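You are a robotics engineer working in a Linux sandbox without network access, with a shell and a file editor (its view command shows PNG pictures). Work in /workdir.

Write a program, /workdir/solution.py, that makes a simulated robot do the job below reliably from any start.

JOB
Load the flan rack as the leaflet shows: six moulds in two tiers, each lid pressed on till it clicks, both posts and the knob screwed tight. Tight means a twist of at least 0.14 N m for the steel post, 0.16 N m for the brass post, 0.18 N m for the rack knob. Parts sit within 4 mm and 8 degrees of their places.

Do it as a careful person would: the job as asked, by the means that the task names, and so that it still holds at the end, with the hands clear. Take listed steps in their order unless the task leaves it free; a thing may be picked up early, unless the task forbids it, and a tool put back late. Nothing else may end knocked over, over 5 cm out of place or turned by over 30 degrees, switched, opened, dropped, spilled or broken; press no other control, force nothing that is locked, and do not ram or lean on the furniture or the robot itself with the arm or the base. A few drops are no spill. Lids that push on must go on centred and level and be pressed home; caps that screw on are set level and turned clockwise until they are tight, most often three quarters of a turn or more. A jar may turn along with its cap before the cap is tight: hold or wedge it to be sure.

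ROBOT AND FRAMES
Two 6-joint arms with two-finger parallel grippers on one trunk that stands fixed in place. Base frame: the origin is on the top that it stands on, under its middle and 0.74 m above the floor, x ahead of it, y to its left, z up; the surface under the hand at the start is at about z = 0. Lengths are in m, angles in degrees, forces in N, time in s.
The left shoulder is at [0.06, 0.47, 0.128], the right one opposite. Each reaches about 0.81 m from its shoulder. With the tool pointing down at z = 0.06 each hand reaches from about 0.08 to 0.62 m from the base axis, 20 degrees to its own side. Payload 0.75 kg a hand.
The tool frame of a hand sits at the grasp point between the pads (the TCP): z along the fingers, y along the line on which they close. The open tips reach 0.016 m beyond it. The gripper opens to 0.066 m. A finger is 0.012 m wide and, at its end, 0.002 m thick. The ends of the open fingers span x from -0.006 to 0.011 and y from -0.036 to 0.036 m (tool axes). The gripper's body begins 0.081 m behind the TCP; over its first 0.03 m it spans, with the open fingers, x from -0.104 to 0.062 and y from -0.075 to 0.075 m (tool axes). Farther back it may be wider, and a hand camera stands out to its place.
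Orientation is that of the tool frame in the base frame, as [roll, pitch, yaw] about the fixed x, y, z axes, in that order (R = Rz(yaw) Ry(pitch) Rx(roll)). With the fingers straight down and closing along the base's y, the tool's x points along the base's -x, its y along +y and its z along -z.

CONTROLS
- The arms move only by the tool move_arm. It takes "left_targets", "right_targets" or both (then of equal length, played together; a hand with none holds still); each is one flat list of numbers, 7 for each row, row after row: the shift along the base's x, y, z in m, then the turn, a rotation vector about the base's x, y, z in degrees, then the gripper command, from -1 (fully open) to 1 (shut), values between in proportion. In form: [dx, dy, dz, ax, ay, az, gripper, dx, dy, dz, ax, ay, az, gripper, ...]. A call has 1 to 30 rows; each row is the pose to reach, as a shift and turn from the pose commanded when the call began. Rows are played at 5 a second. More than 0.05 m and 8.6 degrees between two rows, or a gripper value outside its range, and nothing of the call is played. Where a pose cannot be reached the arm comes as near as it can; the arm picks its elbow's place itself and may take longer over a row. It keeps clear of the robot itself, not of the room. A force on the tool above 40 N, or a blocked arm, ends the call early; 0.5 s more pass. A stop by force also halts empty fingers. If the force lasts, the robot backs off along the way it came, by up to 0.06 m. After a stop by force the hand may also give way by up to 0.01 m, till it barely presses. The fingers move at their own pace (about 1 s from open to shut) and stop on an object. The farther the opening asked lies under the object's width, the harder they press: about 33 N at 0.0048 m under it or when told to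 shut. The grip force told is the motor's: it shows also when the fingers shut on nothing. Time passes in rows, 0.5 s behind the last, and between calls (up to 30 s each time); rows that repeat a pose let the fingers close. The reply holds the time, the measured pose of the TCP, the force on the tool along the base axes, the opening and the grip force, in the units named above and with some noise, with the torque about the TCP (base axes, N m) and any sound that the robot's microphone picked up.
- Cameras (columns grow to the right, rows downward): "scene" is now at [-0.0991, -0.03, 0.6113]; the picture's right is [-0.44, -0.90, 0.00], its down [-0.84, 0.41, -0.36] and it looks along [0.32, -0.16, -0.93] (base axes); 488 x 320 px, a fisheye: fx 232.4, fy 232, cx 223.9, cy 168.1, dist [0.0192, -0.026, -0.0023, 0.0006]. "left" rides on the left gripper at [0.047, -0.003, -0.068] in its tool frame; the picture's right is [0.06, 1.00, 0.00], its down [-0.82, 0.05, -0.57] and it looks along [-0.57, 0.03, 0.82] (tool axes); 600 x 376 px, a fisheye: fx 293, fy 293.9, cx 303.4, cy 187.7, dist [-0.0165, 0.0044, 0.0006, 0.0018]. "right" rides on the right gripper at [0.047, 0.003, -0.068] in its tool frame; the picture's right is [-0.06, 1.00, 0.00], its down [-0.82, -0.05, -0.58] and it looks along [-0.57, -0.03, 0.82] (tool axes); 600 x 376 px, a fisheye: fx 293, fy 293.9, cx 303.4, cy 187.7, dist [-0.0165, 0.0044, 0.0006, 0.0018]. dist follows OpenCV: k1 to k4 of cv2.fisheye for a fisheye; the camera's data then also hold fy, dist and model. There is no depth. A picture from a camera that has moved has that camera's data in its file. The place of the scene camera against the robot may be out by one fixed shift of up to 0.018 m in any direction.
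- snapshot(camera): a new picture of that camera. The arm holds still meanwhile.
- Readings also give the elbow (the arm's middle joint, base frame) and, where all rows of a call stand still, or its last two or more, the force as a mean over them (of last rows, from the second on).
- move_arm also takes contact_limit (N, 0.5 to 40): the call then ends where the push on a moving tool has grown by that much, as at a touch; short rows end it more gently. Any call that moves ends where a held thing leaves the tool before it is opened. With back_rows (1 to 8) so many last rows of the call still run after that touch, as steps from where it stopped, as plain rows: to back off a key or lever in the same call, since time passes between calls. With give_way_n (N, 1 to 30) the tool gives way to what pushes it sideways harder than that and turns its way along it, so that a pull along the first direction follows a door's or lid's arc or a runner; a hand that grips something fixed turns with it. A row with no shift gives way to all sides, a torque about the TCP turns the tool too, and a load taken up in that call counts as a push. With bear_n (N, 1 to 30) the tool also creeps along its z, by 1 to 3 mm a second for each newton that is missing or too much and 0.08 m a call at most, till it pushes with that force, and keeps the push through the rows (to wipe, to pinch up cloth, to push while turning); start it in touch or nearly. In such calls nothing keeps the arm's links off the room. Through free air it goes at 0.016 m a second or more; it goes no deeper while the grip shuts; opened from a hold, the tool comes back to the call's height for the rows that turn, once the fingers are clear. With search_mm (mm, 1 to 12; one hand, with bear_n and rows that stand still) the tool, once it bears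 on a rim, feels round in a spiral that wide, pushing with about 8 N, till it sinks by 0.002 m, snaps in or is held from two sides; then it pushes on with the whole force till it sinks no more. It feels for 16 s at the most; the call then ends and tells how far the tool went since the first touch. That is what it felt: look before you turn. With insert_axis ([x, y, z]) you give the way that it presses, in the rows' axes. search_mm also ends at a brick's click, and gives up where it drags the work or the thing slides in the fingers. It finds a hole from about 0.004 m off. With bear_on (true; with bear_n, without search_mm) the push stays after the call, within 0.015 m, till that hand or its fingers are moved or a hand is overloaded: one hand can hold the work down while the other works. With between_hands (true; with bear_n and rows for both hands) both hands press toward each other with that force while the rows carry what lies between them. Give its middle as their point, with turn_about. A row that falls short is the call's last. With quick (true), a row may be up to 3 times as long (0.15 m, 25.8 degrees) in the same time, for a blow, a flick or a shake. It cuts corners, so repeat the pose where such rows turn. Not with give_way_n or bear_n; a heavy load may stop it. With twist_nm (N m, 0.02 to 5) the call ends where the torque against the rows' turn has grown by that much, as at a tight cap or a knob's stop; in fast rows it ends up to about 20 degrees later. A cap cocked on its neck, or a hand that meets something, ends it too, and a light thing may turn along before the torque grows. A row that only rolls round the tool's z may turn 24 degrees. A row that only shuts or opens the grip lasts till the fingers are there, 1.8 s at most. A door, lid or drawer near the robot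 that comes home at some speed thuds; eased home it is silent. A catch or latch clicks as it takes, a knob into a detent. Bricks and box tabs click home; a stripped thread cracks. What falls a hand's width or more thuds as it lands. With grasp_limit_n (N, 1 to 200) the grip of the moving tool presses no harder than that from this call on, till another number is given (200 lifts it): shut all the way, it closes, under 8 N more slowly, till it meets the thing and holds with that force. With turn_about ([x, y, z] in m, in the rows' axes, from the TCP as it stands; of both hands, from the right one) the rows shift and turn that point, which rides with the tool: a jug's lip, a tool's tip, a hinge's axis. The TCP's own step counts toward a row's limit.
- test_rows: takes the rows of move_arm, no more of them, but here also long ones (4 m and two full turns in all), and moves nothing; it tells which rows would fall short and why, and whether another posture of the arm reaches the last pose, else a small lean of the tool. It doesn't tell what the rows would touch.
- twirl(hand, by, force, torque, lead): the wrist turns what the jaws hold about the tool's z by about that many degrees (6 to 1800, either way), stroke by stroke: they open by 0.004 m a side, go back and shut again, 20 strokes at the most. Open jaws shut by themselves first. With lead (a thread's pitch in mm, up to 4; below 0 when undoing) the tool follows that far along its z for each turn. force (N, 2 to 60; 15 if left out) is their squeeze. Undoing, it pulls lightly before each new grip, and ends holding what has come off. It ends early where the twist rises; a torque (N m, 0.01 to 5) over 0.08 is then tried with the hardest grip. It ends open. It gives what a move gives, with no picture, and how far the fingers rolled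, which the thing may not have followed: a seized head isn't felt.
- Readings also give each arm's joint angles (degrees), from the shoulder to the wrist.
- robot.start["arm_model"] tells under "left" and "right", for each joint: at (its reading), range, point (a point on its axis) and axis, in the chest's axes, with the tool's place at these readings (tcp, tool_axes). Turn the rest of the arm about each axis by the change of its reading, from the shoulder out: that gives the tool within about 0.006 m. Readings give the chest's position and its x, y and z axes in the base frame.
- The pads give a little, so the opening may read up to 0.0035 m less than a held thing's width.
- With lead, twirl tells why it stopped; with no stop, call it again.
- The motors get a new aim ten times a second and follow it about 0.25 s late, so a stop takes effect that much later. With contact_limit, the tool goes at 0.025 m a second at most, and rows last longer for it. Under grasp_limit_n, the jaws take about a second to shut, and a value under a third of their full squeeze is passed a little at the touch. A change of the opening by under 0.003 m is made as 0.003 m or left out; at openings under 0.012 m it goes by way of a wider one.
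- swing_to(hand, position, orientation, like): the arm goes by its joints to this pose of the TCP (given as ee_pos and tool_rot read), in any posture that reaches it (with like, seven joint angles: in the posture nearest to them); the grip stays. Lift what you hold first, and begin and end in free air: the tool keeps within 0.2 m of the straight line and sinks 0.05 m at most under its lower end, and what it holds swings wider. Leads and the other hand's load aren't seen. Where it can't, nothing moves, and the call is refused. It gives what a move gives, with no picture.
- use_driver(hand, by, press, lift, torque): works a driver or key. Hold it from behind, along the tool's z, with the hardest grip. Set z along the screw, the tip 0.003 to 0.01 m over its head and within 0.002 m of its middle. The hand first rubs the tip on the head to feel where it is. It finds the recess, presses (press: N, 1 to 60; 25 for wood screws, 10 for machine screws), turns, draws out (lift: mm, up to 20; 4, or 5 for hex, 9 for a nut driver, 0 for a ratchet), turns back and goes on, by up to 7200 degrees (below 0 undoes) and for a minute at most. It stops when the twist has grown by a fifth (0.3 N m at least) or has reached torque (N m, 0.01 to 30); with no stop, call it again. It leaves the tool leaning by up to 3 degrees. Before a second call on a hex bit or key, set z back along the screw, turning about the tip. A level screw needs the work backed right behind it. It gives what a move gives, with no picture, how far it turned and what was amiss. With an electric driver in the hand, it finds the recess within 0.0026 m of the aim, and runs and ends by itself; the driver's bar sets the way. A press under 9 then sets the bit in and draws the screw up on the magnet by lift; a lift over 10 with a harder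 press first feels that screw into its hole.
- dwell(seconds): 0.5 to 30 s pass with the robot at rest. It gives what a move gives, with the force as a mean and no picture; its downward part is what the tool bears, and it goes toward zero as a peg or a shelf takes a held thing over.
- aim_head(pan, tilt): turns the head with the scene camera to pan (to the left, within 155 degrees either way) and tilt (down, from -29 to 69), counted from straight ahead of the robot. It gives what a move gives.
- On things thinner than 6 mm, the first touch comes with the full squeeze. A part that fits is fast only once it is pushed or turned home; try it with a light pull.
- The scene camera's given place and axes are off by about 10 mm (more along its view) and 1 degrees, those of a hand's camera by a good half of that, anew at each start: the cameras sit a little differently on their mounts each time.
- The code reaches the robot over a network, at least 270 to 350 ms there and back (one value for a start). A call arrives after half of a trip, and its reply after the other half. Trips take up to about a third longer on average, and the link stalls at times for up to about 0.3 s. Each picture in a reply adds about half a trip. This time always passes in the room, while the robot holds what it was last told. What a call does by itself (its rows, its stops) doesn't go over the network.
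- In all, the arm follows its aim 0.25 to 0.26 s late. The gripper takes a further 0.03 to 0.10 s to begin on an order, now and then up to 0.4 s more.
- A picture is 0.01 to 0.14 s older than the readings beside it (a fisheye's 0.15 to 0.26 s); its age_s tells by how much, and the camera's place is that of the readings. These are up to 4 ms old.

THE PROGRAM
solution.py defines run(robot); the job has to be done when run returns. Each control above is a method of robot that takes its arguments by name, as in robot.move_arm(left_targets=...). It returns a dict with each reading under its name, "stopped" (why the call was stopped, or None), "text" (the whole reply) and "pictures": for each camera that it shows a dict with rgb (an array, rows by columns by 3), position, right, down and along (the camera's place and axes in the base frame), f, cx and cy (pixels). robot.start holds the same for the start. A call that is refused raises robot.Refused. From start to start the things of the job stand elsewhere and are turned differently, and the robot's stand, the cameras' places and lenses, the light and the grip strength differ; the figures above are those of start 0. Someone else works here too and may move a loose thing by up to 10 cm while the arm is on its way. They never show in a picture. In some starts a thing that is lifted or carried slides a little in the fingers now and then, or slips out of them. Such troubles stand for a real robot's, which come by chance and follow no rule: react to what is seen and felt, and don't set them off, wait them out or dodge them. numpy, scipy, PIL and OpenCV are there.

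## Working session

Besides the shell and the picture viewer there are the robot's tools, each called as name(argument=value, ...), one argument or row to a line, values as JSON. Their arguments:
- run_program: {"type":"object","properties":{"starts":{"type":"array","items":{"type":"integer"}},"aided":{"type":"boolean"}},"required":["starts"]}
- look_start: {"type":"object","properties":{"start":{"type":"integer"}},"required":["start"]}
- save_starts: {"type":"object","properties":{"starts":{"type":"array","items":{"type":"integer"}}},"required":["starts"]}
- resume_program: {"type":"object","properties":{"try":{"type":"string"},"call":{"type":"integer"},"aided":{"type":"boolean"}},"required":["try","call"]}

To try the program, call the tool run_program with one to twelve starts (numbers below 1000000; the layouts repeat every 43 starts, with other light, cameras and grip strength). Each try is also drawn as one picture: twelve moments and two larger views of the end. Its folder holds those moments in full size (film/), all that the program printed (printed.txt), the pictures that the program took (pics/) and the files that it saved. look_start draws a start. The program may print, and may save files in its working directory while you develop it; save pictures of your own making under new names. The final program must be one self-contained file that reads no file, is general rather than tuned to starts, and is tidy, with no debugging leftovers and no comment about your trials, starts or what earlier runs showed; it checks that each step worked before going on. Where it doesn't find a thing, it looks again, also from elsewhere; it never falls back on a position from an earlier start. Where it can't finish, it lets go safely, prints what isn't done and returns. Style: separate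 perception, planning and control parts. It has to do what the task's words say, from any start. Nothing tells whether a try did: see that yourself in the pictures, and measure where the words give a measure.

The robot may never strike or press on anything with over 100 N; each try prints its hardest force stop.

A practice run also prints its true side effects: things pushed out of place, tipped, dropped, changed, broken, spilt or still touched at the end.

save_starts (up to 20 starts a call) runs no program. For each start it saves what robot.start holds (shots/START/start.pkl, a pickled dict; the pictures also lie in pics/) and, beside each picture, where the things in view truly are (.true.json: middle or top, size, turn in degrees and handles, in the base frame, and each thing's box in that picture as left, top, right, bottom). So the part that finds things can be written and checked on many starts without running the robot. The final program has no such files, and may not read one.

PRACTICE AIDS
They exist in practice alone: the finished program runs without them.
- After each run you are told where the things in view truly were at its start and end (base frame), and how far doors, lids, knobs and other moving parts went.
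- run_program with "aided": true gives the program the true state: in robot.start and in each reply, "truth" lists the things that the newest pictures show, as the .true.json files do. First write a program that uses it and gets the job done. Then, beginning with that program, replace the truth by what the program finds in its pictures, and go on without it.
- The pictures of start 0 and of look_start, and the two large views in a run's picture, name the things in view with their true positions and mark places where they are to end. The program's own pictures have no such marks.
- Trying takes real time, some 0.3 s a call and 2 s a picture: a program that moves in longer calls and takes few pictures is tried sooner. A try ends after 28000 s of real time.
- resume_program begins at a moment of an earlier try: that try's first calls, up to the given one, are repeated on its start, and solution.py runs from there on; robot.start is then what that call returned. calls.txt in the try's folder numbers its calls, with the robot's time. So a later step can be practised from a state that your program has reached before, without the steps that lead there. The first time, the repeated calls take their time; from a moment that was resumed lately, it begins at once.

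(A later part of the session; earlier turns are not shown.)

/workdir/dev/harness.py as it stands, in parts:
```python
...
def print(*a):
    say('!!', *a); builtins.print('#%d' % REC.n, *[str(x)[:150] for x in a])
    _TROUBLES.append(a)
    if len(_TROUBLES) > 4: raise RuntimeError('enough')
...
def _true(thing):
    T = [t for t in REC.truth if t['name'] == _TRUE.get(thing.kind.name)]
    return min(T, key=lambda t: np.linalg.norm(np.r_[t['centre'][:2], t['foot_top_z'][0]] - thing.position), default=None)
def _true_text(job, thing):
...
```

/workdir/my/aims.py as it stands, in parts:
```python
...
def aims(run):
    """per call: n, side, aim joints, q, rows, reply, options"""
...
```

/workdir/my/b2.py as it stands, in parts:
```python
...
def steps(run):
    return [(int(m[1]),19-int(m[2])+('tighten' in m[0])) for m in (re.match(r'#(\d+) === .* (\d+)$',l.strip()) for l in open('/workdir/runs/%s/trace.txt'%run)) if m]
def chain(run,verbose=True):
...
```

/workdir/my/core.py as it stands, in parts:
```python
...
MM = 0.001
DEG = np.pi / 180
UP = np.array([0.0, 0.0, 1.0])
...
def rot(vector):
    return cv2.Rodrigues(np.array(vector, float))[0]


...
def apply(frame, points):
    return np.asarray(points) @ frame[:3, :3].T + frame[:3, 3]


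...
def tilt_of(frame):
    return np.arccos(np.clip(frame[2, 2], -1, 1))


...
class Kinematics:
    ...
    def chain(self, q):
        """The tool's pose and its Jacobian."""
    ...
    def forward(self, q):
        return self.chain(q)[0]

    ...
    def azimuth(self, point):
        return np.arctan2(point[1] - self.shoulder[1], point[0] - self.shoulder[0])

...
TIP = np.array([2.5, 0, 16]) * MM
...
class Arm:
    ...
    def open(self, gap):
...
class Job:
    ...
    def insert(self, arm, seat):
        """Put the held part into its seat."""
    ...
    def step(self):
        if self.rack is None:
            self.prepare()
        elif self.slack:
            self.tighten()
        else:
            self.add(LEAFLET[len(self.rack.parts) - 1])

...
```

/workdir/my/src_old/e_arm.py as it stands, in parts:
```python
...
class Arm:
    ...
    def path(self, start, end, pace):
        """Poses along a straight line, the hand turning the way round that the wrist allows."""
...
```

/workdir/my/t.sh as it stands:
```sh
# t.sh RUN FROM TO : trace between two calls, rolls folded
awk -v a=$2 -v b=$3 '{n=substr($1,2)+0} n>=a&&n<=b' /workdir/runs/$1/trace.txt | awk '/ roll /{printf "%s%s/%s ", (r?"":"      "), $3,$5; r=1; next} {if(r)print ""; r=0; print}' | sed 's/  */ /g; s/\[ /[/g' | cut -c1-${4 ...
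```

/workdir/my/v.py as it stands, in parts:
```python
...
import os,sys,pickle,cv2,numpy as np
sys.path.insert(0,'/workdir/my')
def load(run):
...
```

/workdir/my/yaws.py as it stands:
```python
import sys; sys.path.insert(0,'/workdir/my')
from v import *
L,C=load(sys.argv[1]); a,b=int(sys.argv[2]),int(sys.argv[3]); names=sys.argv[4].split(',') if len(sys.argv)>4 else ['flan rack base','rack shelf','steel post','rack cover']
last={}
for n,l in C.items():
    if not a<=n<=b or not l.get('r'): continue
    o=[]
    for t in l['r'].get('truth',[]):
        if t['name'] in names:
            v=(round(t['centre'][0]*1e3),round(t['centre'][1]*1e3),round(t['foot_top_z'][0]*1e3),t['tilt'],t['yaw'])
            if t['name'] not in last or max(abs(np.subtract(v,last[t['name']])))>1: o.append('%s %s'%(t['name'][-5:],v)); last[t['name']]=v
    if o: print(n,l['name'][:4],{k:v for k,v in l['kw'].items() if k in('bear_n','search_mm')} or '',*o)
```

```bash
cd /workdir && python my/yaws.py 013_start3 440 1400 'flan rack base,rack shelf,rack cover,steel post,brass post' | head -80; sh my/t.sh 013_start3 573 712 170 | head -80
```

```text
440 move   base (379, -66, 0, 0, 2.0) shelf (406, 282, 6, 0, -90.0) cover (406, -422, 6, 0, -90.0)  post (379, -66, 14, 0, -83.0)
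444 move   post (379, -66, 14, 0, -85.0)
468 move  shelf (405, 282, 26, 0, -98.0)
469 move  shelf (153, -101, 25, 1, -158.0)
471 move  shelf (154, -101, 3, 0, -150.0)
472 move  shelf (155, -99, 0, 0, -151.0)
488 move  shelf (154, -99, 0, 0, -148.0)
489 move  shelf (153, -101, 19, 0, -148.0)
490 move  shelf (378, -67, 117, 1, 125.0)
492 move  shelf (377, -68, 106, 0, 122.0)
493 move  shelf (379, -66, 105, 0, 122.0)
494 move  shelf (378, -67, 97, 1, 122.0)
495 move  shelf (379, -67, 82, 0, 122.0)
704 move  shelf (380, -67, 82, 0, 120.0)
951 move {'bear_n': 21} shelf (380, -67, 82, 0, 116.0)  post (379, -67, 14, 0, -89.0)
973 move  cover (405, -422, 28, 0, -90.0)
974 move  cover (380, -65, 188, 0, -35.0)
976 move  cover (378, -70, 186, 1, -34.0)
978 move  cover (379, -68, 186, 1, -34.0)
979 move  cover (382, -64, 175, 1, -35.0)
980 move  cover (383, -63, 178, 2, -35.0)
981 move  cover (381, -65, 182, 1, -35.0)
983 move  cover (379, -68, 183, 0, -35.0)
985 move  cover (380, -67, 168, 2, -35.0)
986 move  cover (379, -66, 152, 0, -34.0)
1295 move  cover (380, -66, 152, 0, -37.0)
1296 move  cover (380, -66, 152, 0, -39.0)
1297 move  cover (380, -66, 152, 0, -42.0)
1298 move  cover (380, -66, 152, 0, -44.0)
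1299 move   post (379, -67, 14, 0, -91.0)
#573 === t 1010 cpu 59 tighten the brass post 9
 -102/-0.13 -102/-0.09 -102/-0.09 
#580 sight brass post shot 580 sup 0.70 78 d [-0.7 -1.1 -1.6] [-0.1 0.1 0. ]
#580 settle n 0 [0.6 0.1] z 0.83 tilt [0. -0.] elbow 55
#582 shut gap 18.00 N 33.20
#582 regrip h 2.40 N 40 | plate true [379. -66.] z 82.0 tilt 0 yaw 122.0 r 0.0 ang -32.0 dyaw 0.0 base [379. -66.] 2.0
 60/0.09 60/0.14 60/0.12 60/0.15 60/0.13 23/0.11 
#588 wound 0.00 idle 0.12
 -108/-0.05 -108/-0.08 -108/-0.10 
#594 sight brass post shot 594 sup 0.75 84 d [0.6 -0.8 -1.1] [-0.3 0. 0. ]
#601 settle n 6 [-0.6 0.5] z 3.06 tilt [0.6 0.2] elbow 56
#603 shut gap 18.10 N 32.50
#603 regrip h 1.32 N 40 | plate true [379. -67.] z 82.0 tilt 0 yaw 121.0 r 0.0 ang -31.0 dyaw 0.0 base [379. -67.] 1.0
 20/0.11 20/0.11 20/0.15 20/0.14 20/0.11 20/0.11 20/0.11 20/0.10 20/0.08 20/0.12 20/0.16 20/0.12 20/0.12 20/0.09 20/0.09 20/0.10 3/0.14 
#620 wound 0.00 idle 0.11
 -108/-0.11 -108/-0.07 -108/-0.07 
#626 sight brass post shot 626 sup 0.77 86 d [0.2 -0. -0.7] [-0.1 0.1 0. ]
#629 settle n 2 [0.1 0.1] z 2.21 tilt [0.4 -0. ] elbow 56
#631 shut gap 18.00 N 33.00
#631 regrip h 0.65 N 40 | plate true [379. -67.] z 82.0 tilt 0 yaw 121.0 r 0.0 ang -31.0 dyaw 0.0 base [379. -67.] 1.0
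 20/0.12 20/0.13 20/0.14 20/0.16 20/0.11 20/0.11 20/0.13 20/0.13 20/0.10 20/0.08 20/0.09 20/0.13 20/0.15 20/0.11 20/0.11 20/0.14 3/0.13 
#648 wound 0.00 idle 0.11
 -108/-0.11 -108/-0.08 -108/-0.07 
#654 sight brass post shot 654 sup 0.66 74 d [-0.5 -0.4 -0.6] [-0.4 0.3 0. ]
#657 settle n 3 [0.3 -0.2] z 2.49 tilt [0.2 -0. ] elbow 56
#659 shut gap 18.00 N 32.50
#659 regrip h 0.05 N 40 | plate true [379. -67.] z 82.0 tilt 0 yaw 121.0 r 0.0 ang -31.0 dyaw 0.0 base [379. -67.] 1.0
 20/0.11 20/0.09 20/0.17 20/0.08 20/0.17 20/0.11 20/0.11 20/0.14 20/0.12 20/0.12 20/0.09 20/0.13 20/0.11 20/0.14 20/0.10 20/0.11 3/0.15 
#676 wound 0.00 idle 0.11
 -108/-0.11 -108/-0.08 -108/-0.13 
#682 sight brass post shot 682 sup 0.79 88 d [0.4 0.5 -1.4] [-0.1 -0.1 0. ]
#686 settle n 3 [0.3 0.4] z 0.51 tilt [0.1 -0.1] elbow 56
#688 shut gap 18.00 N 32.20
#688 regrip h -1.38 N 40 | plate true [380. -67.] z 82.0 tilt 0 yaw 121.0 r 1.0 ang -31.0 dyaw 0.0 base [379. -67.] 1.0
 20/0.11 20/0.15 20/0.12 20/0.15 20/0.15 20/0.10 20/0.12 20/0.14 20/0.28 4/0.36 1/0.31 4/0.27 4/0.22 4/0.27 4/0.35 1/0.34 1/0.33 
#705 wound 0.23 idle 0.12
#708 === t 1178 cpu 60 put on a mould 8
#708 choose left mould at [224. 156. 6.] lean 0 yaw -60 cost 0 spot [156. 38.] seat [431.1 -37.6 84. ]
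#711 sight mould shot 711 sup 0.86 62 d [-2.1 0. -0.8] [0.2 0.2 0. ]
```

```bash
cd /workdir && tail -30 runs/013_start3/printed.txt; ls runs/013_start3; ls runs/013_start3/film | head -20
```

```text
#89 Trouble: the mould is not where it was seen.
#1060 Trouble: the fingers have not got the knob.
#1111 Trouble: the fingers have not got the knob.
#1304 The rack is loaded.
calls.txt
film
film.png
log.pkl
pics
printed.txt
solution.py
state_1043.pkl
state_1094.pkl
state_1145.pkl
state_118.pkl
state_136.pkl
state_161.pkl
state_187.pkl
state_218.pkl
state_250.pkl
state_283.pkl
state_302.pkl
state_331.pkl
state_455.pkl
state_475.pkl
state_501.pkl
state_53.pkl
state_573.pkl
state_708.pkl
state_727.pkl
state_752.pkl
state_770.pkl
state_796.pkl
state_854.pkl
state_86.pkl
state_893.pkl
state_923.pkl
state_956.pkl
state_992.pkl
trace.txt
00_0s.png
01_52s.png
02_137s.png
03_196s.png
04_314s.png
05_492s.png
06_755s.png
07_990s.png
08_1218s.png
09_1427s.png
10_1759s.png
11_2158s.png
```

```bash
cd /workdir && cat > my/rel.py <<'EOF'
import sys; sys.path.insert(0,'/workdir/my')
from v import *
import numpy as np
def w(a,p): return (a+p/2)%p-p/2
for run in sys.argv[1:]:
    try: L,C=load(run)
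    except Exception as e: print(run,'ERR',e); continue
    marks={int(l.split()[0][1:]):' '.join(l.split()[6:]) for l in open('/workdir/runs/%s/trace.txt'%run) if '===' in l}
    cur={}; last=None; out=[]; step=''
    for n,l in C.items():
        if n-1 in marks: step=marks[n-1]
        if not l.get('r'): continue
        for t in l['r'].get('truth',[]): cur[t['name']]=t
        b=cur.get('flan rack base')
        if not b: continue
        def on(k): 
            t=cur.get(k); return t if t and np.hypot(*(np.array(t['centre'])-b['centre'])[:2])<0.004 else None
        s,c,p=on('rack shelf'),on('rack cover'),on('steel post')
        if not s or s['foot_top_z'][0]>0.086: continue
        v=(w(s['yaw']-b['yaw'],120), w(c['yaw']-b['yaw'],30) if c and c['foot_top_z'][0]<0.156 else None, w(p['yaw']-b['yaw'],360) if p else None, b['yaw'])
        if v!=last: out.append('#%d[%s%s] s%s c%s p%s b%s'%(n,step[-9:],' P%s'%l['kw']['bear_n'] if 'bear_n' in l['kw'] else '',*[None if x is None else int(x) for x in v])); last=v
    print(run); print('  '+'; '.join(out).replace(' cNone',''))
EOF
python my/rel.py 013_start3 013_start16 011_start3 011_start5 011_start12 011_start16 010_start0 010_start3 010_start5 010_start7 2>&1 | cut -c1-1500
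```

```text
013_start3
  #495[ shelf 10] s0 p-87 b2; #584[ss post 9] s0 p-86 b1; #585[ss post 9] s0 p-87 b1; #605[ss post 9] s0 p-86 b1; #607[ss post 9] s0 p-87 b1; #609[ss post 9] s0 p-86 b1; #610[ss post 9] s0 p-87 b1; #611[ss post 9] s0 p-86 b1; #612[ss post 9] s0 p-87 b1; #704[ss post 9] s-1 p-87 b1; #888[n a lid 5 P21] s0 p-87 b1; #950[n a lid 3 P15] s-1 p-87 b1; #951[n a lid 3 P21] s-5 p-90 b1; #952[n a lid 3] s-5 p-91 b1; #986[a cover 2] s-5 c-5 p-91 b1; #987[a cover 2 P6] s-5 c-6 p-91 b1; #1295[he knob 1] s-5 c-8 p-91 b1; #1296[he knob 1] s-5 c-10 p-91 b1; #1297[he knob 1] s-5 c-13 p-91 b1; #1298[he knob 1] s-6 c-15 p-91 b1; #1299[he knob 1] s-6 c14 p-92 b1
013_start16
  #598[ shelf 10] s0 p15 b-87; #655[ss post 9] s0 p14 b-87; #954[n a lid 5 P14] s2 p16 b-87; #957[n a lid 5 P15] s3 p17 b-87; #958[n a lid 5 P21] s6 p19 b-87; #959[n a lid 5] s6 p20 b-87; #978[n a lid 5] s5 p19 b-87; #1034[n a lid 3 P14] s5 p18 b-87; #1035[n a lid 3] s4 p18 b-87; #1058[a cover 2] s4 c4 p18 b-87; #1188[he knob 1] s4 c3 p18 b-87; #1207[he knob 1] s4 c2 p18 b-87; #1208[he knob 1] s4 c0 p18 b-87; #1209[he knob 1] s4 c-3 p18 b-87; #1210[he knob 1] s3 c-5 p18 b-87; #1211[he knob 1] s2 c-8 p16 b-87; #1212[he knob 1] s1 c-9 p16 b-87
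011_start3
  #448[ shelf 10] s12 p-83 b2; #465[ shelf 10] s0 p-83 b2; #468[ shelf 10] s1 p-83 b2
011_start5
  #434[ shelf 10] s0 p-133 b-93; #484[ss post 9] s-1 p-134 b-96; #485[ss post 9] s0 p-133 b-98; #486[ss post 9] s0 p-134 b-98; #542[ss post 9] s-1 p-134 b-98; #543[ss post 9] s-1 p-134 b-101; #557[ss post 9] s0 p-134 b-107; #671[ss post 9] s-1 p-134 b-107; #672[ss post 9] s-2 p-135 b-107; #673[ss post 9] s-3 p-136 b-107; #836[n a lid 4 P21] s-2 p-136 b-107; #862[n a lid 3 P15] s-3 p-136 b-107; #889[a cover 2] s-3 c-3 p-136 b-107; #892[a cover 2] s-3 c-4 p-136 b-107; #917[ a knob 1 P6] s-3 c-3 p-136 b-107; #1109[he knob 1] s-3 c-4 p-136 b-107; #1110[he knob 1] s-3 c-5 p-136 b-107; #1111[he knob 1] s-3 c-7 p-136 b-107; #1112[he knob 1] s-4 c-8 p-136 b-107; #1113[he knob 1] s-4 c-11 p-136 b-107
011_start12
  #438[ shelf 10 P8] s12 p8 b82; #455[ shelf 10] s0 p8 b82; #535[ss post 9] s1 p8 b81; #536[ss post 9] s1 p8 b80; #537[ss post 9] s0 p8 b80; #620[ss post 9] s0 p8 b79; #621[ss post 9] s0 p7 b79; #623[ss post 9] s-1 p7 b79; #770[n a lid 5] s0 p7 b79; #773[n a lid 5 P21] s3 p10 b79; #798[n a lid 4 P21] s1 p8 b79; #799[n a lid 4] s0 p8 b79; #865[n a lid 3] s1 p8 b79; #868[n a lid 3] s0 p8 b79; #891[a cover 2] s0 c1 p8 b79; #924[ a knob 1] s0 c0 p8 b79
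011_start16
  
010_start0
  #465[ shelf 10] s0 p6 b-171; #527[ss post 9] s-1 p5 b-170; #544[ss post 9] s0 p5 b-170; #565[ss post 9] s-1 p5 b-170; #580[ss post 9] s0 p6 b177; #581[ss post 9] s0 p6 b176; #629[ss post 9] s-1 p6 b176; #758[n a lid 5 P14] s0 p6 b176; #760[n a lid 5 P30] s2 p8 b176; #821[n a lid 5 P22] s3 p8 b176; #822[n a lid 5 P30] s5 p10 b176; #823[n a lid 5] s6 p10 b176; #883[n a lid 5 P22] s6 p11 b176; #949[a cover 2 P8] s6 c-6 p11 b176
010_start3
  
010_start5
  
010_start7
  #415[ shelf 10] s-2 p-113 b-178; #444[ss post 9] s-1 p-113 b-178
```

```bash
cd /workdir && cat my/v.py | head -30; cat my/aims.py; sh my/t.sh 013_start3 935 956 220; sh my/t.sh 013_start16 945 962 220
```

```text
"""v.py RUN shots [cols zoom [x0,y0,x1,y1]] : pictures (turned upright) with the fitted edges."""
import os,sys,pickle,cv2,numpy as np
sys.path.insert(0,'/workdir/my')
def load(run):
    out=[]
    with open('/workdir/runs/%s/log.pkl'%run,'rb') as f:
        while True:
            try: x=pickle.load(f)
            except Exception: break
            out.append(x)
    files = sorted((f for f in os.listdir('/workdir/runs/%s/pics' % run) if f.endswith('.png') and not f.startswith('000')), key=lambda f: int(f.split('_')[0]))
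    shots = [p for x in out if x['kind'] == 'call' for p in ((x.get('r') or {}).get('pictures') or {}).values() if 'path' not in p]
    for p, f in zip(shots[::-1], files[::-1]): p['path'] = '/workdir/runs/%s/pics/%s' % (run, f)
    return out,{l['n']:l for l in out if l['kind']=='call'}
def data_of(C,n):
    p=list(C[n]['r']['pictures'].values())[0]
    return dict(p,rgb=cv2.imread(p['path'])[...,::-1])
def sheet(ims,cols,out='/workdir/my/a.png'):
    h=max(i.shape[0] for i in ims); w=max(i.shape[1] for i in ims)
    ims=[cv2.copyMakeBorder(i,0,h-i.shape[0],0,w-i.shape[1],0) for i in ims]
    while len(ims)%cols: ims.append(0*ims[0])
    cv2.imwrite(out,np.vstack([np.hstack(ims[i:i+cols]) for i in range(0,len(ims),cols)]))
def draw(rgb,sets,label,zoom,box=None):
    x0,y0,x1,y1=box or (0,0,rgb.shape[1],rgb.shape[0])
    im=cv2.resize(np.ascontiguousarray(rgb[y0:y1,x0:x1,::-1]).astype(np.float32),None,fx=zoom,fy=zoom,interpolation=cv2.INTER_CUBIC).clip(0,255)
    im=(255*(im/255)**.8).astype(np.uint8)
    for px,col in zip(sets,[(255,255,0),(255,0,255),(0,255,0),(0,255,255)]*9):
        for u in (px-[x0,y0]+.5)*zoom-.5: cv2.circle(im,tuple(u.round().astype(int).clip(-9999,9999).tolist()),1,col,-1)
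    im=np.ascontiguousarray(im[::-1,::-1]); cv2.putText(im,label,(4,16),0,.55,(0,255,255),2); return im
if __name__=='__main__':
import sys; sys.path.insert(0,'/workdir/my')
from bench import *
def aims(run):
    """per call: n, side, aim joints, q, rows, reply, options"""
    L,C=load(run); st=L[0]['r']; K={s:Kinematics(st['arm_model'][s],np.array(st['chest position'])) for s in('left','right')}; cmd={}; out=[]
    for n,l in C.items():
        r,kw=l.get('r'),l['kw']
        if not r or l['name'] not in('move_arm','swing_to'): continue
        s=kw.get('hand') or ('left' if 'left_targets' in kw else 'right'); kin=K[s]
        T=pose(r[s+'_ee_pos'],Rotation.from_euler('xyz',r[s+'_tool_rot'],degrees=True).as_matrix()); seed=np.array(r[s+'_joint angles'])[Kinematics.JOINTS]*DEG
        q=kin.solve(T,seed); rows=None
        if l['name']=='swing_to': cmd[s]=pose(kw['position'],Rotation.from_euler('xyz',kw['orientation'],degrees=True).as_matrix())
        else:
            rows=np.array(kw[s+'_targets']).reshape(-1,7)
            if cmd.get(s) is not None: cmd[s]=nudged(cmd[s],np.r_[rows[-1,:3],rows[-1,3:6]*DEG])
            if r['stopped'] or 'bear_n' in kw or 'out of reach' in r['text']: cmd[s]=None
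        a=kin.solve(cmd[s],q) if cmd.get(s) is not None and q is not None else None
        out.append(dict(n=n,side=s,aim=a,q=q,rows=rows,r=r,kw=kw,kin=kin,seed=seed))
    return out
if __name__=='__main__':
    np.set_printoptions(precision=2,suppress=True,linewidth=200,sign=' ',floatmode='fixed')
    for it in sys.argv[2:]:
        s,a,b=map(int,it.split(':')); A=aims(sys.argv[1]+str(s)); print('==',it)
        for p,x in zip(A,A[1:]):
            if a<=x['n']<=b and x['aim'] is not None and p['aim'] is not None:
                sag=-x['kin'].chain(x['q'])[1][2]*Arm.SAG
                print(x['n'],len(x['rows']),'daim',(x['aim']-p['aim'])[:5]/DEG,'dq',(x['q']-p['q'])[:5]/DEG,'lag',(x['aim']+sag-x['q'])[:5]/DEG)
#936 settle n 3 [0.2 0.4] z -0.10 tilt [-0.1 -0.2] elbow 94
#938 shut gap 16.60 N 22.60
#939 took right lid at [472.1 -239.9 5. ] lean 8 yaw 10 cost 102 true [468. -239.] z 28.0 tilt 1 yaw -90.0
#941 sight_held lid shot 941 sup 0.80 51 d [-0.2 0.2 -0.5] [-0.1 -0.3 -0. ]
#941 sight_rack rack shot 941 sup 0.60 148 d [-0.3 -0.3 -0.1] [-0.1 0.2 0.1]
#945 settle n 3 [-0.3 -0.3] z 0.32 tilt [0.5 -0.2] elbow 68
#946 dip -7.32 [-0.4 -0.5] z -4.01
#946 before [-0.3 -0.5 1. ] lid-mould [-1. -1.] z 39 tilt 0/0
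#947 press 14 {} z 148.15
#947 lowered [1. 1.3 0.1] [] lid-mould [1. 1.] z 38 tilt 1/0
#950 press 15 {} z 147.42
#951 > move_arm heard: snap
#951 press 21 {} z 147.15
#951 pressed lid-mould [0. 0.] z 37 tilt 0/0
#956 sight_rack rack shot 956 sup 0.52 214 d [0.6 0.2 -0.5] [0.1 -0.2 -4.3]
#956 sight lid shot 956 sup 0.74 75 d [1. 1.1 0.1] [-0.2 0.4 0. ]
#956 placed true [333. -36.] z 122.0 tilt 0 yaw -70.0 r 55.5 ang -5.0 dyaw -71.0 base [379. -67.] 1.0
#956 === t 1615 cpu 73 put on a cover 2
#956 choose right cover at [408. -426. 6.] lean 0 yaw 19 cost 6 spot None seat [383.8 -66.2 152.6]
#945 settle n 0 [-0.1 0.2] z -0.04 tilt [0.1 -0. ] elbow 122
#947 shut gap 15.60 N 21.00
#948 took right lid at [297.1 -241.2 4.9] lean 0 yaw 30 cost 79 true [299. -239.] z 30.0 tilt 1 yaw -89.0
#950 sight_held lid shot 950 sup 0.80 49 d [0.1 -0.9 0.7] [0.1 -0.6 0. ]
#950 sight_rack rack shot 950 sup 0.56 92 d [-0.4 0.1 0. ] [0.2 0.1 -0.1]
#952 settle n 1 [0.3 -0.2] z 1.03 tilt [0.5 -0.1] elbow 75
#953 dip -8.03 [0.5 0.2] z -4.53
#953 before [0.6 0.2 0.5] lid-mould [0. 0.] z 38 tilt 1/0
#954 press 14 {} z 145.52
#954 lowered [2.2 1.8 0.1] [] lid-mould [0. 0.] z 38 tilt 1/0
#957 press 15 {} z 145.62
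#958 > move_arm heard: snap
#958 press 21 {} z 145.05
#958 pressed lid-mould [-1. 0.] z 37 tilt 1/0
```

```bash
cd /workdir && cat > my/kp.py <<'EOF'
import sys; sys.path.insert(0,'/workdir/my')
from aims import *
np.set_printoptions(precision=2,suppress=True,linewidth=200,sign=' ')
for run in sys.argv[1:]:
    A=aims(run)
    for side in ('left','right'):
        X=[];Y=[];Z=[];H=[]
        for x in A:
            if x['side']!=side or x['aim'] is None or x['q'] is None: continue
            r=x['r']; T,J=x['kin'].chain(x['q'])
            w=np.r_[r[side+'_contact_force'],r[side+'_wrist_torque']]
            X.append(x['aim']-x['q']); Y.append(J.T@w); Z.append(J[2]); H.append(r[side+'_finger_gap'])
        X,Y,Z=map(np.array,(X,Y,Z))
        print(run,side,len(X))
        for j in range(6):
            # lag = a*tau + b*Jz + c
            M=np.c_[-Y[:,j],Z[:,j],np.ones(len(X))]; k=np.ones(len(X),bool)
            for _ in range(4):
                c=np.linalg.lstsq(M[k],X[k,j],rcond=None)[0]; e=X[:,j]-M@c; k=np.abs(e)<3*e[k].std()
            print('  j',j+1,'kp %.0f'%(1/c[0]),'sag/m %.2f deg'%(c[1]/DEG),'c %.2f'%(c[2]/DEG),'res %.3f deg'%(e[k].std()/DEG),'tau sd %.2f'%Y[:,j].std(),'lag sd %.2f'%(X[:,j].std()/DEG))
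EOF
python my/kp.py 013_start3 013_start16 012_start3
```

```text
013_start3 left 192
  j 1 kp 222 sag/m 0.00 deg c 0.06 res 0.167 deg tau sd 0.31 lag sd 0.20
  j 2 kp 348 sag/m 2.73 deg c 0.27 res 0.499 deg tau sd 1.28 lag sd 0.67
  j 3 kp 538 sag/m 2.05 deg c 0.07 res 0.323 deg tau sd 2.02 lag sd 0.45
  j 4 kp 453 sag/m 7.06 deg c 0.03 res 0.132 deg tau sd 0.17 lag sd 0.15
  j 5 kp 1523 sag/m 1.33 deg c -0.09 res 0.230 deg tau sd 1.45 lag sd 0.26
  j 6 kp 25 sag/m 0.00 deg c 0.06 res 0.176 deg tau sd 0.07 lag sd 0.25
013_start3 right 905
  j 1 kp 212 sag/m 0.00 deg c -0.00 res 0.156 deg tau sd 0.31 lag sd 0.19
  j 2 kp 439 sag/m 2.58 deg c 0.11 res 0.418 deg tau sd 1.15 lag sd 0.51
  j 3 kp 892 sag/m 2.46 deg c 0.13 res 0.287 deg tau sd 1.87 lag sd 0.36
  j 4 kp 263 sag/m 3.79 deg c 0.04 res 0.121 deg tau sd 0.16 lag sd 0.13
  j 5 kp 1210 sag/m 3.19 deg c 0.02 res 0.273 deg tau sd 1.39 lag sd 0.29
  j 6 kp 17 sag/m 0.00 deg c -0.00 res 0.242 deg tau sd 0.10 lag sd 0.41
013_start16 left 411
  j 1 kp 343 sag/m 0.00 deg c -0.04 res 0.133 deg tau sd 0.30 lag sd 0.16
  j 2 kp 361 sag/m 3.88 deg c 0.63 res 0.669 deg tau sd 1.50 lag sd 0.87
  j 3 kp 1644 sag/m 4.30 deg c 0.68 res 0.353 deg tau sd 2.25 lag sd 0.40
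  j 4 kp 205 sag/m -3.67 deg c 0.04 res 0.151 deg tau sd 0.14 lag sd 0.17
  j 5 kp 1269 sag/m -0.27 deg c -0.04 res 0.287 deg tau sd 2.03 lag sd 0.31
  j 6 kp 35 sag/m 0.00 deg c -0.03 res 0.188 deg tau sd 0.06 lag sd 0.23
013_start16 right 634
  j 1 kp 242 sag/m 0.00 deg c -0.03 res 0.127 deg tau sd 0.27 lag sd 0.16
  j 2 kp 565 sag/m 2.65 deg c 0.14 res 0.366 deg tau sd 0.94 lag sd 0.44
  j 3 kp 514 sag/m 2.05 deg c 0.10 res 0.212 deg tau sd 1.72 lag sd 0.30
  j 4 kp 230 sag/m 1.92 deg c 0.01 res 0.128 deg tau sd 0.14 lag sd 0.14
  j 5 kp 1288 sag/m 2.02 deg c 0.00 res 0.200 deg tau sd 1.14 lag sd 0.23
  j 6 kp 16 sag/m 0.00 deg c 0.01 res 0.266 deg tau sd 0.10 lag sd 0.44Traceback (most recent call last):
  File "/workdir/my/kp.py", line 5, in <module>
    A=aims(run)
  File "/workdir/my/aims.py", line 5, in aims
    L,C=load(run); st=L[0]['r']; K={s:Kinematics(st['arm_model'][s],np.array(st['chest position'])) for s in('left','right')}; cmd={}; out=[]
        ~~~~^^^^^
  File "/workdir/my/v.py", line 6, in load
    with open('/workdir/runs/%s/log.pkl'%run,'rb') as f:
         ~~~~^^^^^^^^^^^^^^^^^^^^^^^^^^^^^^^^^^^^^
FileNotFoundError: [Errno 2] No such file or directory: '/workdir/runs/012_start3/log.pkl'
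```

```bash
cd /workdir && cat > my/kp.py <<'EOF'
import sys; sys.path.insert(0,'/workdir/my')
from aims import *
np.set_printoptions(precision=2,suppress=True,linewidth=200,sign=' ')
for run in sys.argv[1:]:
    A=aims(run)
    for side in ('right',):
        X=[];F=[];M_=[];Js=[];E=[]
        for x in A:
            if x['side']!=side or x['aim'] is None or x['q'] is None: continue
            r=x['r']; T,J=x['kin'].chain(x['q'])
            X.append(x['aim']-x['q']); F.append(r[side+'_contact_force']); M_.append(r[side+'_wrist_torque']); Js.append(J); E.append(T)
        X,F,M_,Js,E=map(np.array,(X,F,M_,Js,E))
        print(run,side,len(X), x['kin'].axes.round(2).tolist())
        # F = sum_j k_j * pinv(J^T)[:,j] * lag_j + sum_j s_j*pinv[:,j]*Jz_j
        for name,P in (('full',np.linalg.inv(Js.transpose(0,2,1))[:,:3]),('pinv3',np.linalg.pinv(Js[:,:3].transpose(0,2,1)))):
            D=np.concatenate([P*X[:,None,:],(P*Js[:,2][:,None,:])[:,:,1:3],P[:,:,1:3]],2).reshape(-1,10); y=-F.ravel(); k=np.ones(len(y),bool)
            for _ in range(4):
                c=np.linalg.lstsq(D[k],y[k],rcond=None)[0]; e=y-D@c; k=np.abs(e)<3*e[k].std()
            print(name,c,'res',e[k].std(),'sd',y.std())
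        P=np.linalg.inv(Js.transpose(0,2,1))[:,3:]
        D=(P*X[:,None,:]).reshape(-1,6); y=-M_.ravel(); c=np.linalg.lstsq(D,y,rcond=None)[0]; print('torque',c,(y-D@c).std(),y.std())
EOF
python my/kp.py 013_start3 013_start16; ls runs/012_start3; grep -n "bear_n" runs/013_start3/calls.txt | tail -3 | cut -c1-300
```

```text
013_start3 right 905 [[0.0, 0.0, 1.0], [-0.15, 0.99, 0.0], [-0.15, 0.99, 0.0], [0.98, 0.15, 0.09], [-0.15, 0.99, -0.0], [-0.02, -0.0, -1.0]]
full [  37.16   81.71   51.14 -112.19 -130.95    5.54   -3.36   -3.1    -0.3    -0.51] res 3.373202714829576 sd 4.516487256154731
pinv3 [ 63.22 148.32 299.72  70.7  246.17  -0.    -7.66 -17.65  -0.91  -1.98] res 3.4893849009508235 sd 4.516487256154731
torque [-3.82 -0.35 -0.2   7.2   2.34  7.69] 0.09586428719969901 0.10429039648178197
013_start16 right 634 [[0.0, 0.0, 1.0], [-0.34, 0.94, 0.0], [-0.34, 0.94, 0.0], [0.93, 0.33, 0.13], [-0.34, 0.94, 0.0], [-0.02, -0.0, -1.0]]
full [  33.47  106.67  101.2     9.9  -111.16    5.78   -4.4    -5.19   -0.31   -0.69] res 2.1243754829467814 sd 3.6980659346052343
pinv3 [ 67.02 124.61 341.85  41.87 231.34  -0.    -6.3  -15.07  -0.77  -1.22] res 2.225146208126282 sd 3.6980659346052343
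torque [-6.61  0.76  2.31  5.52  2.65  7.78] 0.09177381499559822 0.10267304883536103
calls.txt
film
film.png
fine.pkl
pics
printed.txt
solution.py
```

```bash
cd /workdir && cat > my/presses.py <<'EOF'
import sys; sys.path.insert(0,'/workdir/my')
from aims import *
np.set_printoptions(precision=1,suppress=True,linewidth=220,sign=' ',floatmode='fixed')
for run in sys.argv[1:]:
    A=aims(run); print(run)
    for i,x in enumerate(A):
        f=x['kw'].get('bear_n')
        if not f or f<14 or x['q'] is None: continue
        p=[y for y in A[:i] if y['side']==x['side']][-1]; kin=x['kin']; s=x['side']
        if p['q'] is None: continue
        T,J=kin.chain(x['q']); T0=kin.forward(p['q']); d=apply(T,TIP)-apply(T0,TIP)
        az=kin.azimuth(T[:3,3]); R=rot(-az*UP)
        b=[t for t in x['r'].get('truth',[]) if t['name']=='flan rack base']
        arm=R@(T[:3,3]-np.r_[b[0]['centre'][:2],0]) if b else np.zeros(3)
        S=J[:3]+np.cross(J[3:].T,T[:3,:3]@TIP).T
        print(x['n'],s[0],'F',f,'z %.0f'%(T[2,3]/MM),'lean %.0f'%(tilt_of(-T)/DEG),'d',R@d/MM,'dq',(x['q']-p['q'])[:5]/DEG,'lever %.0f'%(arm[1]/MM),'Fr',R@x['r'][s+'_contact_force'],'Jz',S[2,1:5]*100,'Jr',(R@S)[0,1:5]*100,'snap' if x['r'].get('heard') else '')
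EOF
python my/presses.py 013_start3 013_start16 011_start12 | cut -c1-230
```

```text
013_start3
209 r F 14 z 77 lean 3 d [ 2.0 -0.1 -0.9] dq [-0.0 -0.5  1.1 -0.0 -1.5] lever -18 Fr [-0.5 -0.5 16.0] Jz [-57.1 -30.9  -0.2  -1.0] Jr [ -6.7 -22.6  -0.1 -21.6] 
212 r F 15 z 77 lean 5 d [ 2.8  0.1 -2.6] dq [-0.0 -1.5  3.4  0.0 -3.9] lever -19 Fr [-0.1 -0.6 16.0] Jz [-57.2 -31.6  -0.2  -1.7] Jr [ -6.7 -23.4  -0.1 -21.5] 
213 r F 21 z 77 lean 6 d [-0.3 -0.3 -0.2] dq [ 0.0 -0.8  1.5 -0.1 -1.3] lever -19 Fr [-2.3  0.8 23.6] Jz [-57.2 -31.8  -0.3  -1.9] Jr [ -6.7 -23.8  -0.1 -21.5] snap
243 r F 14 z 76 lean 2 d [ 0.7  0.2 -1.6] dq [-0.0  0.0  0.3  0.1 -0.6] lever -42 Fr [-7.5 -0.6 15.6] Jz [-47.6 -28.7  -0.4  -0.1] Jr [ -6.8 -30.8  -0.3 -21.6] snap
274 r F 14 z 79 lean 1 d [ 3.0 -0.1 -0.6] dq [-0.0  0.0  0.1  0.0 -0.9] lever 53 Fr [ 0.0 -0.8 16.0] Jz [-51.2 -29.3   0.0   0.0] Jr [ -6.5 -27.9  -0.0 -21.6] 
277 r F 15 z 77 lean 2 d [ 3.1  0.2 -2.6] dq [ 0.0 -0.6  1.5 -0.1 -2.7] lever 54 Fr [  0.6   0.0  18.0] Jz [-51.5 -29.8   0.0  -0.6] Jr [ -6.7 -28.3   0.0 -21.6] 
278 r F 21 z 77 lean 3 d [-0.1 -0.6 -0.2] dq [-0.1 -0.3  0.6 -0.0 -0.7] lever 53 Fr [-4.5 -0.9 24.1] Jz [-51.5 -30.0   0.0  -0.8] Jr [ -6.7 -28.5  -0.0 -21.6] snap
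884 r F 14 z 149 lean 10 d [ 1.6  0.1 -0.6] dq [-0.0 -1.5  3.0  0.0 -3.1] lever -21 Fr [  3.7   0.0  17.3] Jz [-56.8 -33.3  -0.1  -3.4] Jr [  0.5 -19.2  -0.0 -21.3] 
887 r F 15 z 148 lean 12 d [ 3.4  0.1 -0.9] dq [ 0.0 -2.2  4.4 -0.1 -5.0] lever -21 Fr [-0.6  0.5 15.3] Jz [-57.0 -34.4  -0.2  -4.4] Jr [  0.4 -20.1  -0.1 -21.1] 
888 r F 21 z 148 lean 13 d [-0.2  0.2 -0.8] dq [ 0.0 -1.0  2.0  0.0 -1.9] lever -21 Fr [-3.9 -0.3 24.8] Jz [-57.0 -34.7  -0.2  -4.7] Jr [  0.4 -20.6  -0.1 -21.1] snap
915 r F 14 z 146 lean 2 d [-0.0 -0.0 -1.0] dq [ 0.0 -0.8  1.4 -0.0 -1.7] lever -41 Fr [ 1.4 -0.2 16.4] Jz [-47.4 -30.2  -0.3  -0.4] Jr [  0.3 -25.1  -0.2 -21.6] 
918 r F 15 z 146 lean 4 d [ 1.3  0.0 -1.6] dq [ 0.0 -1.0  2.0 -0.0 -2.6] lever -42 Fr [-0.2  0.1 17.1] Jz [-47.6 -30.9  -0.4  -1.2] Jr [  0.2 -25.4  -0.2 -21.5] snap
947 r F 14 z 150 lean 10 d [ 2.6 -0.1 -0.9] dq [-0.0 -0.6  1.3 -0.1 -2.1] lever 53 Fr [  2.0   0.2  16.6] Jz [-51.1 -32.8  -1.6  -2.9] Jr [  0.5 -23.9  -0.8 -21.4] 
950 r F 15 z 149 lean 12 d [ 3.3  0.1 -1.5] dq [ 0.0 -1.1  2.4 -0.1 -3.6] lever 53 Fr [ 1.9 -0.4 15.7] Jz [-51.4 -33.6  -1.6  -3.7] Jr [  0.5 -24.4  -0.8 -21.2] 
951 r F 21 z 148 lean 13 d [ 2.4  0.3 -0.3] dq [ 0.1 -0.6  1.2 -0.1 -2.1] lever 53 Fr [-1.1  0.7 22.2] Jz [-51.7 -34.1  -1.6  -4.3] Jr [  0.4 -24.6  -0.8 -21.1] snap
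013_start16
148 r F 14 z 81 lean 4 d [ 1.7  0.3 -3.4] dq [ 0.0  0.4  0.1  0.0 -0.7] lever -51 Fr [-3.4  0.4 17.8] Jz [-46.6 -29.3   0.8  -1.1] Jr [ -6.3 -31.6   0.5 -21.5] 
151 r F 15 z 79 lean 6 d [ 4.4  0.1 -2.5] dq [ 0.1 -0.3  1.1 -0.1 -2.7] lever -51 Fr [-0.4 -1.1 18.0] Jz [-47.0 -29.9   0.7  -1.8] Jr [ -6.5 -31.9   0.5 -21.5] 
152 r F 21 z 78 lean 6 d [-0.4  0.1 -0.7] dq [-0.0 -0.1  0.3  0.1 -0.3] lever -51 Fr [-4.1  0.8 23.2] Jz [-47.0 -29.9   0.7  -1.8] Jr [ -6.6 -32.0   0.5 -21.5] snap
180 r F 14 z 84 lean 6 d [ 2.4 -0.9 -0.6] dq [-0.1  0.1  0.0  0.1 -0.7] lever 6 Fr [ 2.9 -0.1 17.1] Jz [-53.7 -30.4   2.1  -0.7] Jr [ -6.0 -25.9   1.1 -21.5] 
212 r F 14 z 80 lean 5 d [ 3.2  1.0 -4.3] dq [ 0.1  0.4  0.3  0.2 -1.4] lever 52 Fr [  0.0   0.8  16.5] Jz [-45.6 -29.0   1.4  -0.8] Jr [ -6.4 -32.0   1.1 -21.5] 
215 r F 15 z 80 lean 6 d [ 3.8 -0.5 -1.0] dq [-0.0 -0.4  0.9 -0.0 -2.2] lever 52 Fr [-2.9  0.4 17.0] Jz [-46.1 -29.6   1.3  -1.5] Jr [ -6.4 -32.2   1.1 -21.5] 
216 r F 21 z 80 lean 6 d [ 0.2 -0.4 -0.3] dq [-0.0 -0.1  0.3  0.0 -0.5] lever 52 Fr [-3.9 -0.4 22.9] Jz [-46.1 -29.7   1.3  -1.6] Jr [ -6.4 -32.3   1.1 -21.5] snap
954 r F 14 z 149 lean 4 d [ 2.6 -0.2 -0.3] dq [-0.0 -0.5  0.8  0.1 -1.7] lever -49 Fr [-0.2  0.9 17.8] Jz [-46.7 -30.4   1.2  -0.6] Jr [  0.5 -25.3   0.7 -21.6] 
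957 r F 15 z 149 lean 6 d [ 2.3 -0.3 -0.6] dq [ 0.0 -1.1  1.9 -0.1 -2.9] lever -49 Fr [  1.3   0.0  17.8] Jz [-47.0 -31.2   1.1  -1.5] Jr [  0.5 -25.7   0.7 -21.5] 
958 r F 21 z 149 lean 7 d [ 2.1 -0.8 -0.5] dq [-0.1 -0.4  0.8 -0.0 -1.5] lever -50 Fr [ 1.1 -0.8 25.0] Jz [-47.2 -31.6   1.1  -1.9] Jr [  0.5 -25.8   0.7 -21.5] snap
979 r F 14 z 149 lean 4 d [ 0.7  0.0 -0.4] dq [ 0.0 -0.5  0.8  0.0 -1.2] lever -51 Fr [-3.3  0.1 14.7] Jz [-46.7 -30.6   1.1  -0.8] Jr [  0.4 -25.6   0.6 -21.5] 
1003 r F 14 z 150 lean 4 d [ 2.1  0.1 -1.0] dq [ 0.0 -1.0  2.0 -0.0 -2.3] lever 12 Fr [ 5.0 -0.2 17.9] Jz [-54.0 -30.7   1.1  -0.8] Jr [  0.5 -19.3   0.3 -21.6] 
1006 r F 15 z 150 lean 6 d [ 2.6  0.1 -2.0] dq [ 0.0 -2.1  4.1  0.0 -4.5] lever 12 Fr [  6.1   0.4  18.4] Jz [-54.2 -31.8   1.2  -1.8] Jr [  0.6 -20.2   0.4 -21.5] 
1007 r F 21 z 150 lean 7 d [ 0.0 -0.2 -0.8] dq [ 0.0 -1.1  2.1 -0.1 -2.0] lever 12 Fr [ 3.6 -0.6 25.4] Jz [-54.2 -32.2   1.1  -2.2] Jr [  0.5 -20.6   0.4 -21.5] snap
1034 r F 14 z 151 lean 7 d [ 1.6  0.4 -1.2] dq [ 0.1 -0.3  0.8 -0.0 -1.4] lever 49 Fr [-4.6  0.8 15.6] Jz [-45.1 -31.7   0.7  -2.2] Jr [  0.7 -26.8   0.4 -21.5] snap
011_start12
153 r F 14 z 81 lean 4 d [-0.0 -0.4 -0.1] dq [ 0.0 -0.3  0.4 -0.1 -0.5] lever -49 Fr [-2.7 -1.5 15.0] Jz [-42.4 -27.6   1.3   0.2] Jr [ -6.3 -33.0   1.1 -21.5] 
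181 r F 14 z 79 lean 4 d [ 2.0 -0.3 -1.0] dq [-0.0 -0.2  0.5  0.1 -1.3] lever 40 Fr [ 2.5 -0.1 15.7] Jz [-43.7 -28.1   1.4  -0.2] Jr [ -6.4 -32.7   1.2 -21.5] 
184 r F 15 z 78 lean 5 d [ 4.1 -0.4 -2.6] dq [-0.0 -0.2  0.9  0.1 -2.3] lever 40 Fr [-1.2 -0.8 16.7] Jz [-44.1 -28.6   1.4  -0.8] Jr [ -6.6 -33.0   1.2 -21.5] 
185 r F 21 z 77 lean 5 d [-0.5 -0.0 -0.6] dq [ 0.0 -0.2  0.4 -0.1 -0.4] lever 40 Fr [-6.1  0.6 24.7] Jz [-44.1 -28.6   1.4  -0.9] Jr [ -6.7 -33.1   1.2 -21.5] snap
215 r F 14 z 81 lean 4 d [ 1.4 -0.0 -0.3] dq [ 0.1  0.0 -0.0 -0.1 -0.4] lever 13 Fr [-2.2 -1.9 15.1] Jz [-34.6 -26.3   1.4   0.2] Jr [ -6.2 -35.6   1.6 -21.5] 
219 r F 15 z 77 lean 5 d [ 2.2 -0.1 -1.4] dq [-0.1 -0.3  0.8  0.2 -1.7] lever 15 Fr [-3.2 -0.7 16.6] Jz [-34.7 -26.6   1.3  -0.4] Jr [ -6.7 -36.2   1.5 -21.5] snap
769 r F 14 z 148 lean 4 d [ 0.4 -0.5 -0.5] dq [-0.1 -0.7  1.0  0.1 -1.5] lever -50 Fr [  1.0   0.2  18.2] Jz [-41.8 -29.4   1.4   0.0] Jr [  0.4 -27.5   0.9 -21.6] 
772 r F 15 z 148 lean 5 d [ 2.9 -0.4 -0.5] dq [-0.0 -0.9  1.4 -0.0 -2.6] lever -50 Fr [-0.3  0.7 18.1] Jz [-42.0 -30.1   1.4  -0.7] Jr [  0.4 -27.7   0.9 -21.5] 
773 r F 21 z 147 lean 5 d [ 2.4  1.1 -0.7] dq [ 0.1 -0.3  0.6  0.1 -1.4] lever -49 Fr [  1.2   0.3  24.6] Jz [-42.3 -30.5   1.4  -1.1] Jr [  0.4 -27.9   0.9 -21.5] snap
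794 r F 14 z 151 lean 7 d [ 0.1 -0.2 -0.7] dq [ 0.0 -0.6  1.0 -0.1 -1.3] lever 43 Fr [-0.6 -0.4 16.4] Jz [-43.3 -30.5   2.0  -1.0] Jr [  0.7 -27.1   1.3 -21.5] 
797 r F 15 z 149 lean 8 d [ 3.1 -0.6 -3.0] dq [-0.0 -0.9  2.0  0.1 -3.4] lever 43 Fr [  0.2   0.4  19.2] Jz [-43.6 -31.3   1.9  -1.9] Jr [  0.5 -27.5   1.3 -21.4] 
798 r F 21 z 148 lean 9 d [ 1.0 -1.1 -0.5] dq [-0.1 -0.3  0.5  0.0 -1.0] lever 42 Fr [-2.1 -0.7 24.3] Jz [-43.7 -31.5   1.9  -2.1] Jr [  0.4 -27.6   1.3 -21.4] snap
866 r F 14 z 151 lean 27 d [-0.3  0.5 -1.1] dq [ 0.0 -0.3  0.5  0.1 -0.6] lever 15 Fr [ 4.8 -0.7 16.8] Jz [-33.9 -19.5   1.9   9.7] Jr [  0.9 -26.0   1.5 -19.3] 
869 r F 15 z 147 lean 25 d [ 1.8 -0.4 -4.6] dq [-0.1 -0.5  1.1 -0.0 -2.1] lever 15 Fr [ 4.1 -0.3 18.6] Jz [-34.0 -19.9   1.9   9.2] Jr [  0.5 -26.6   1.5 -19.5] snap
```

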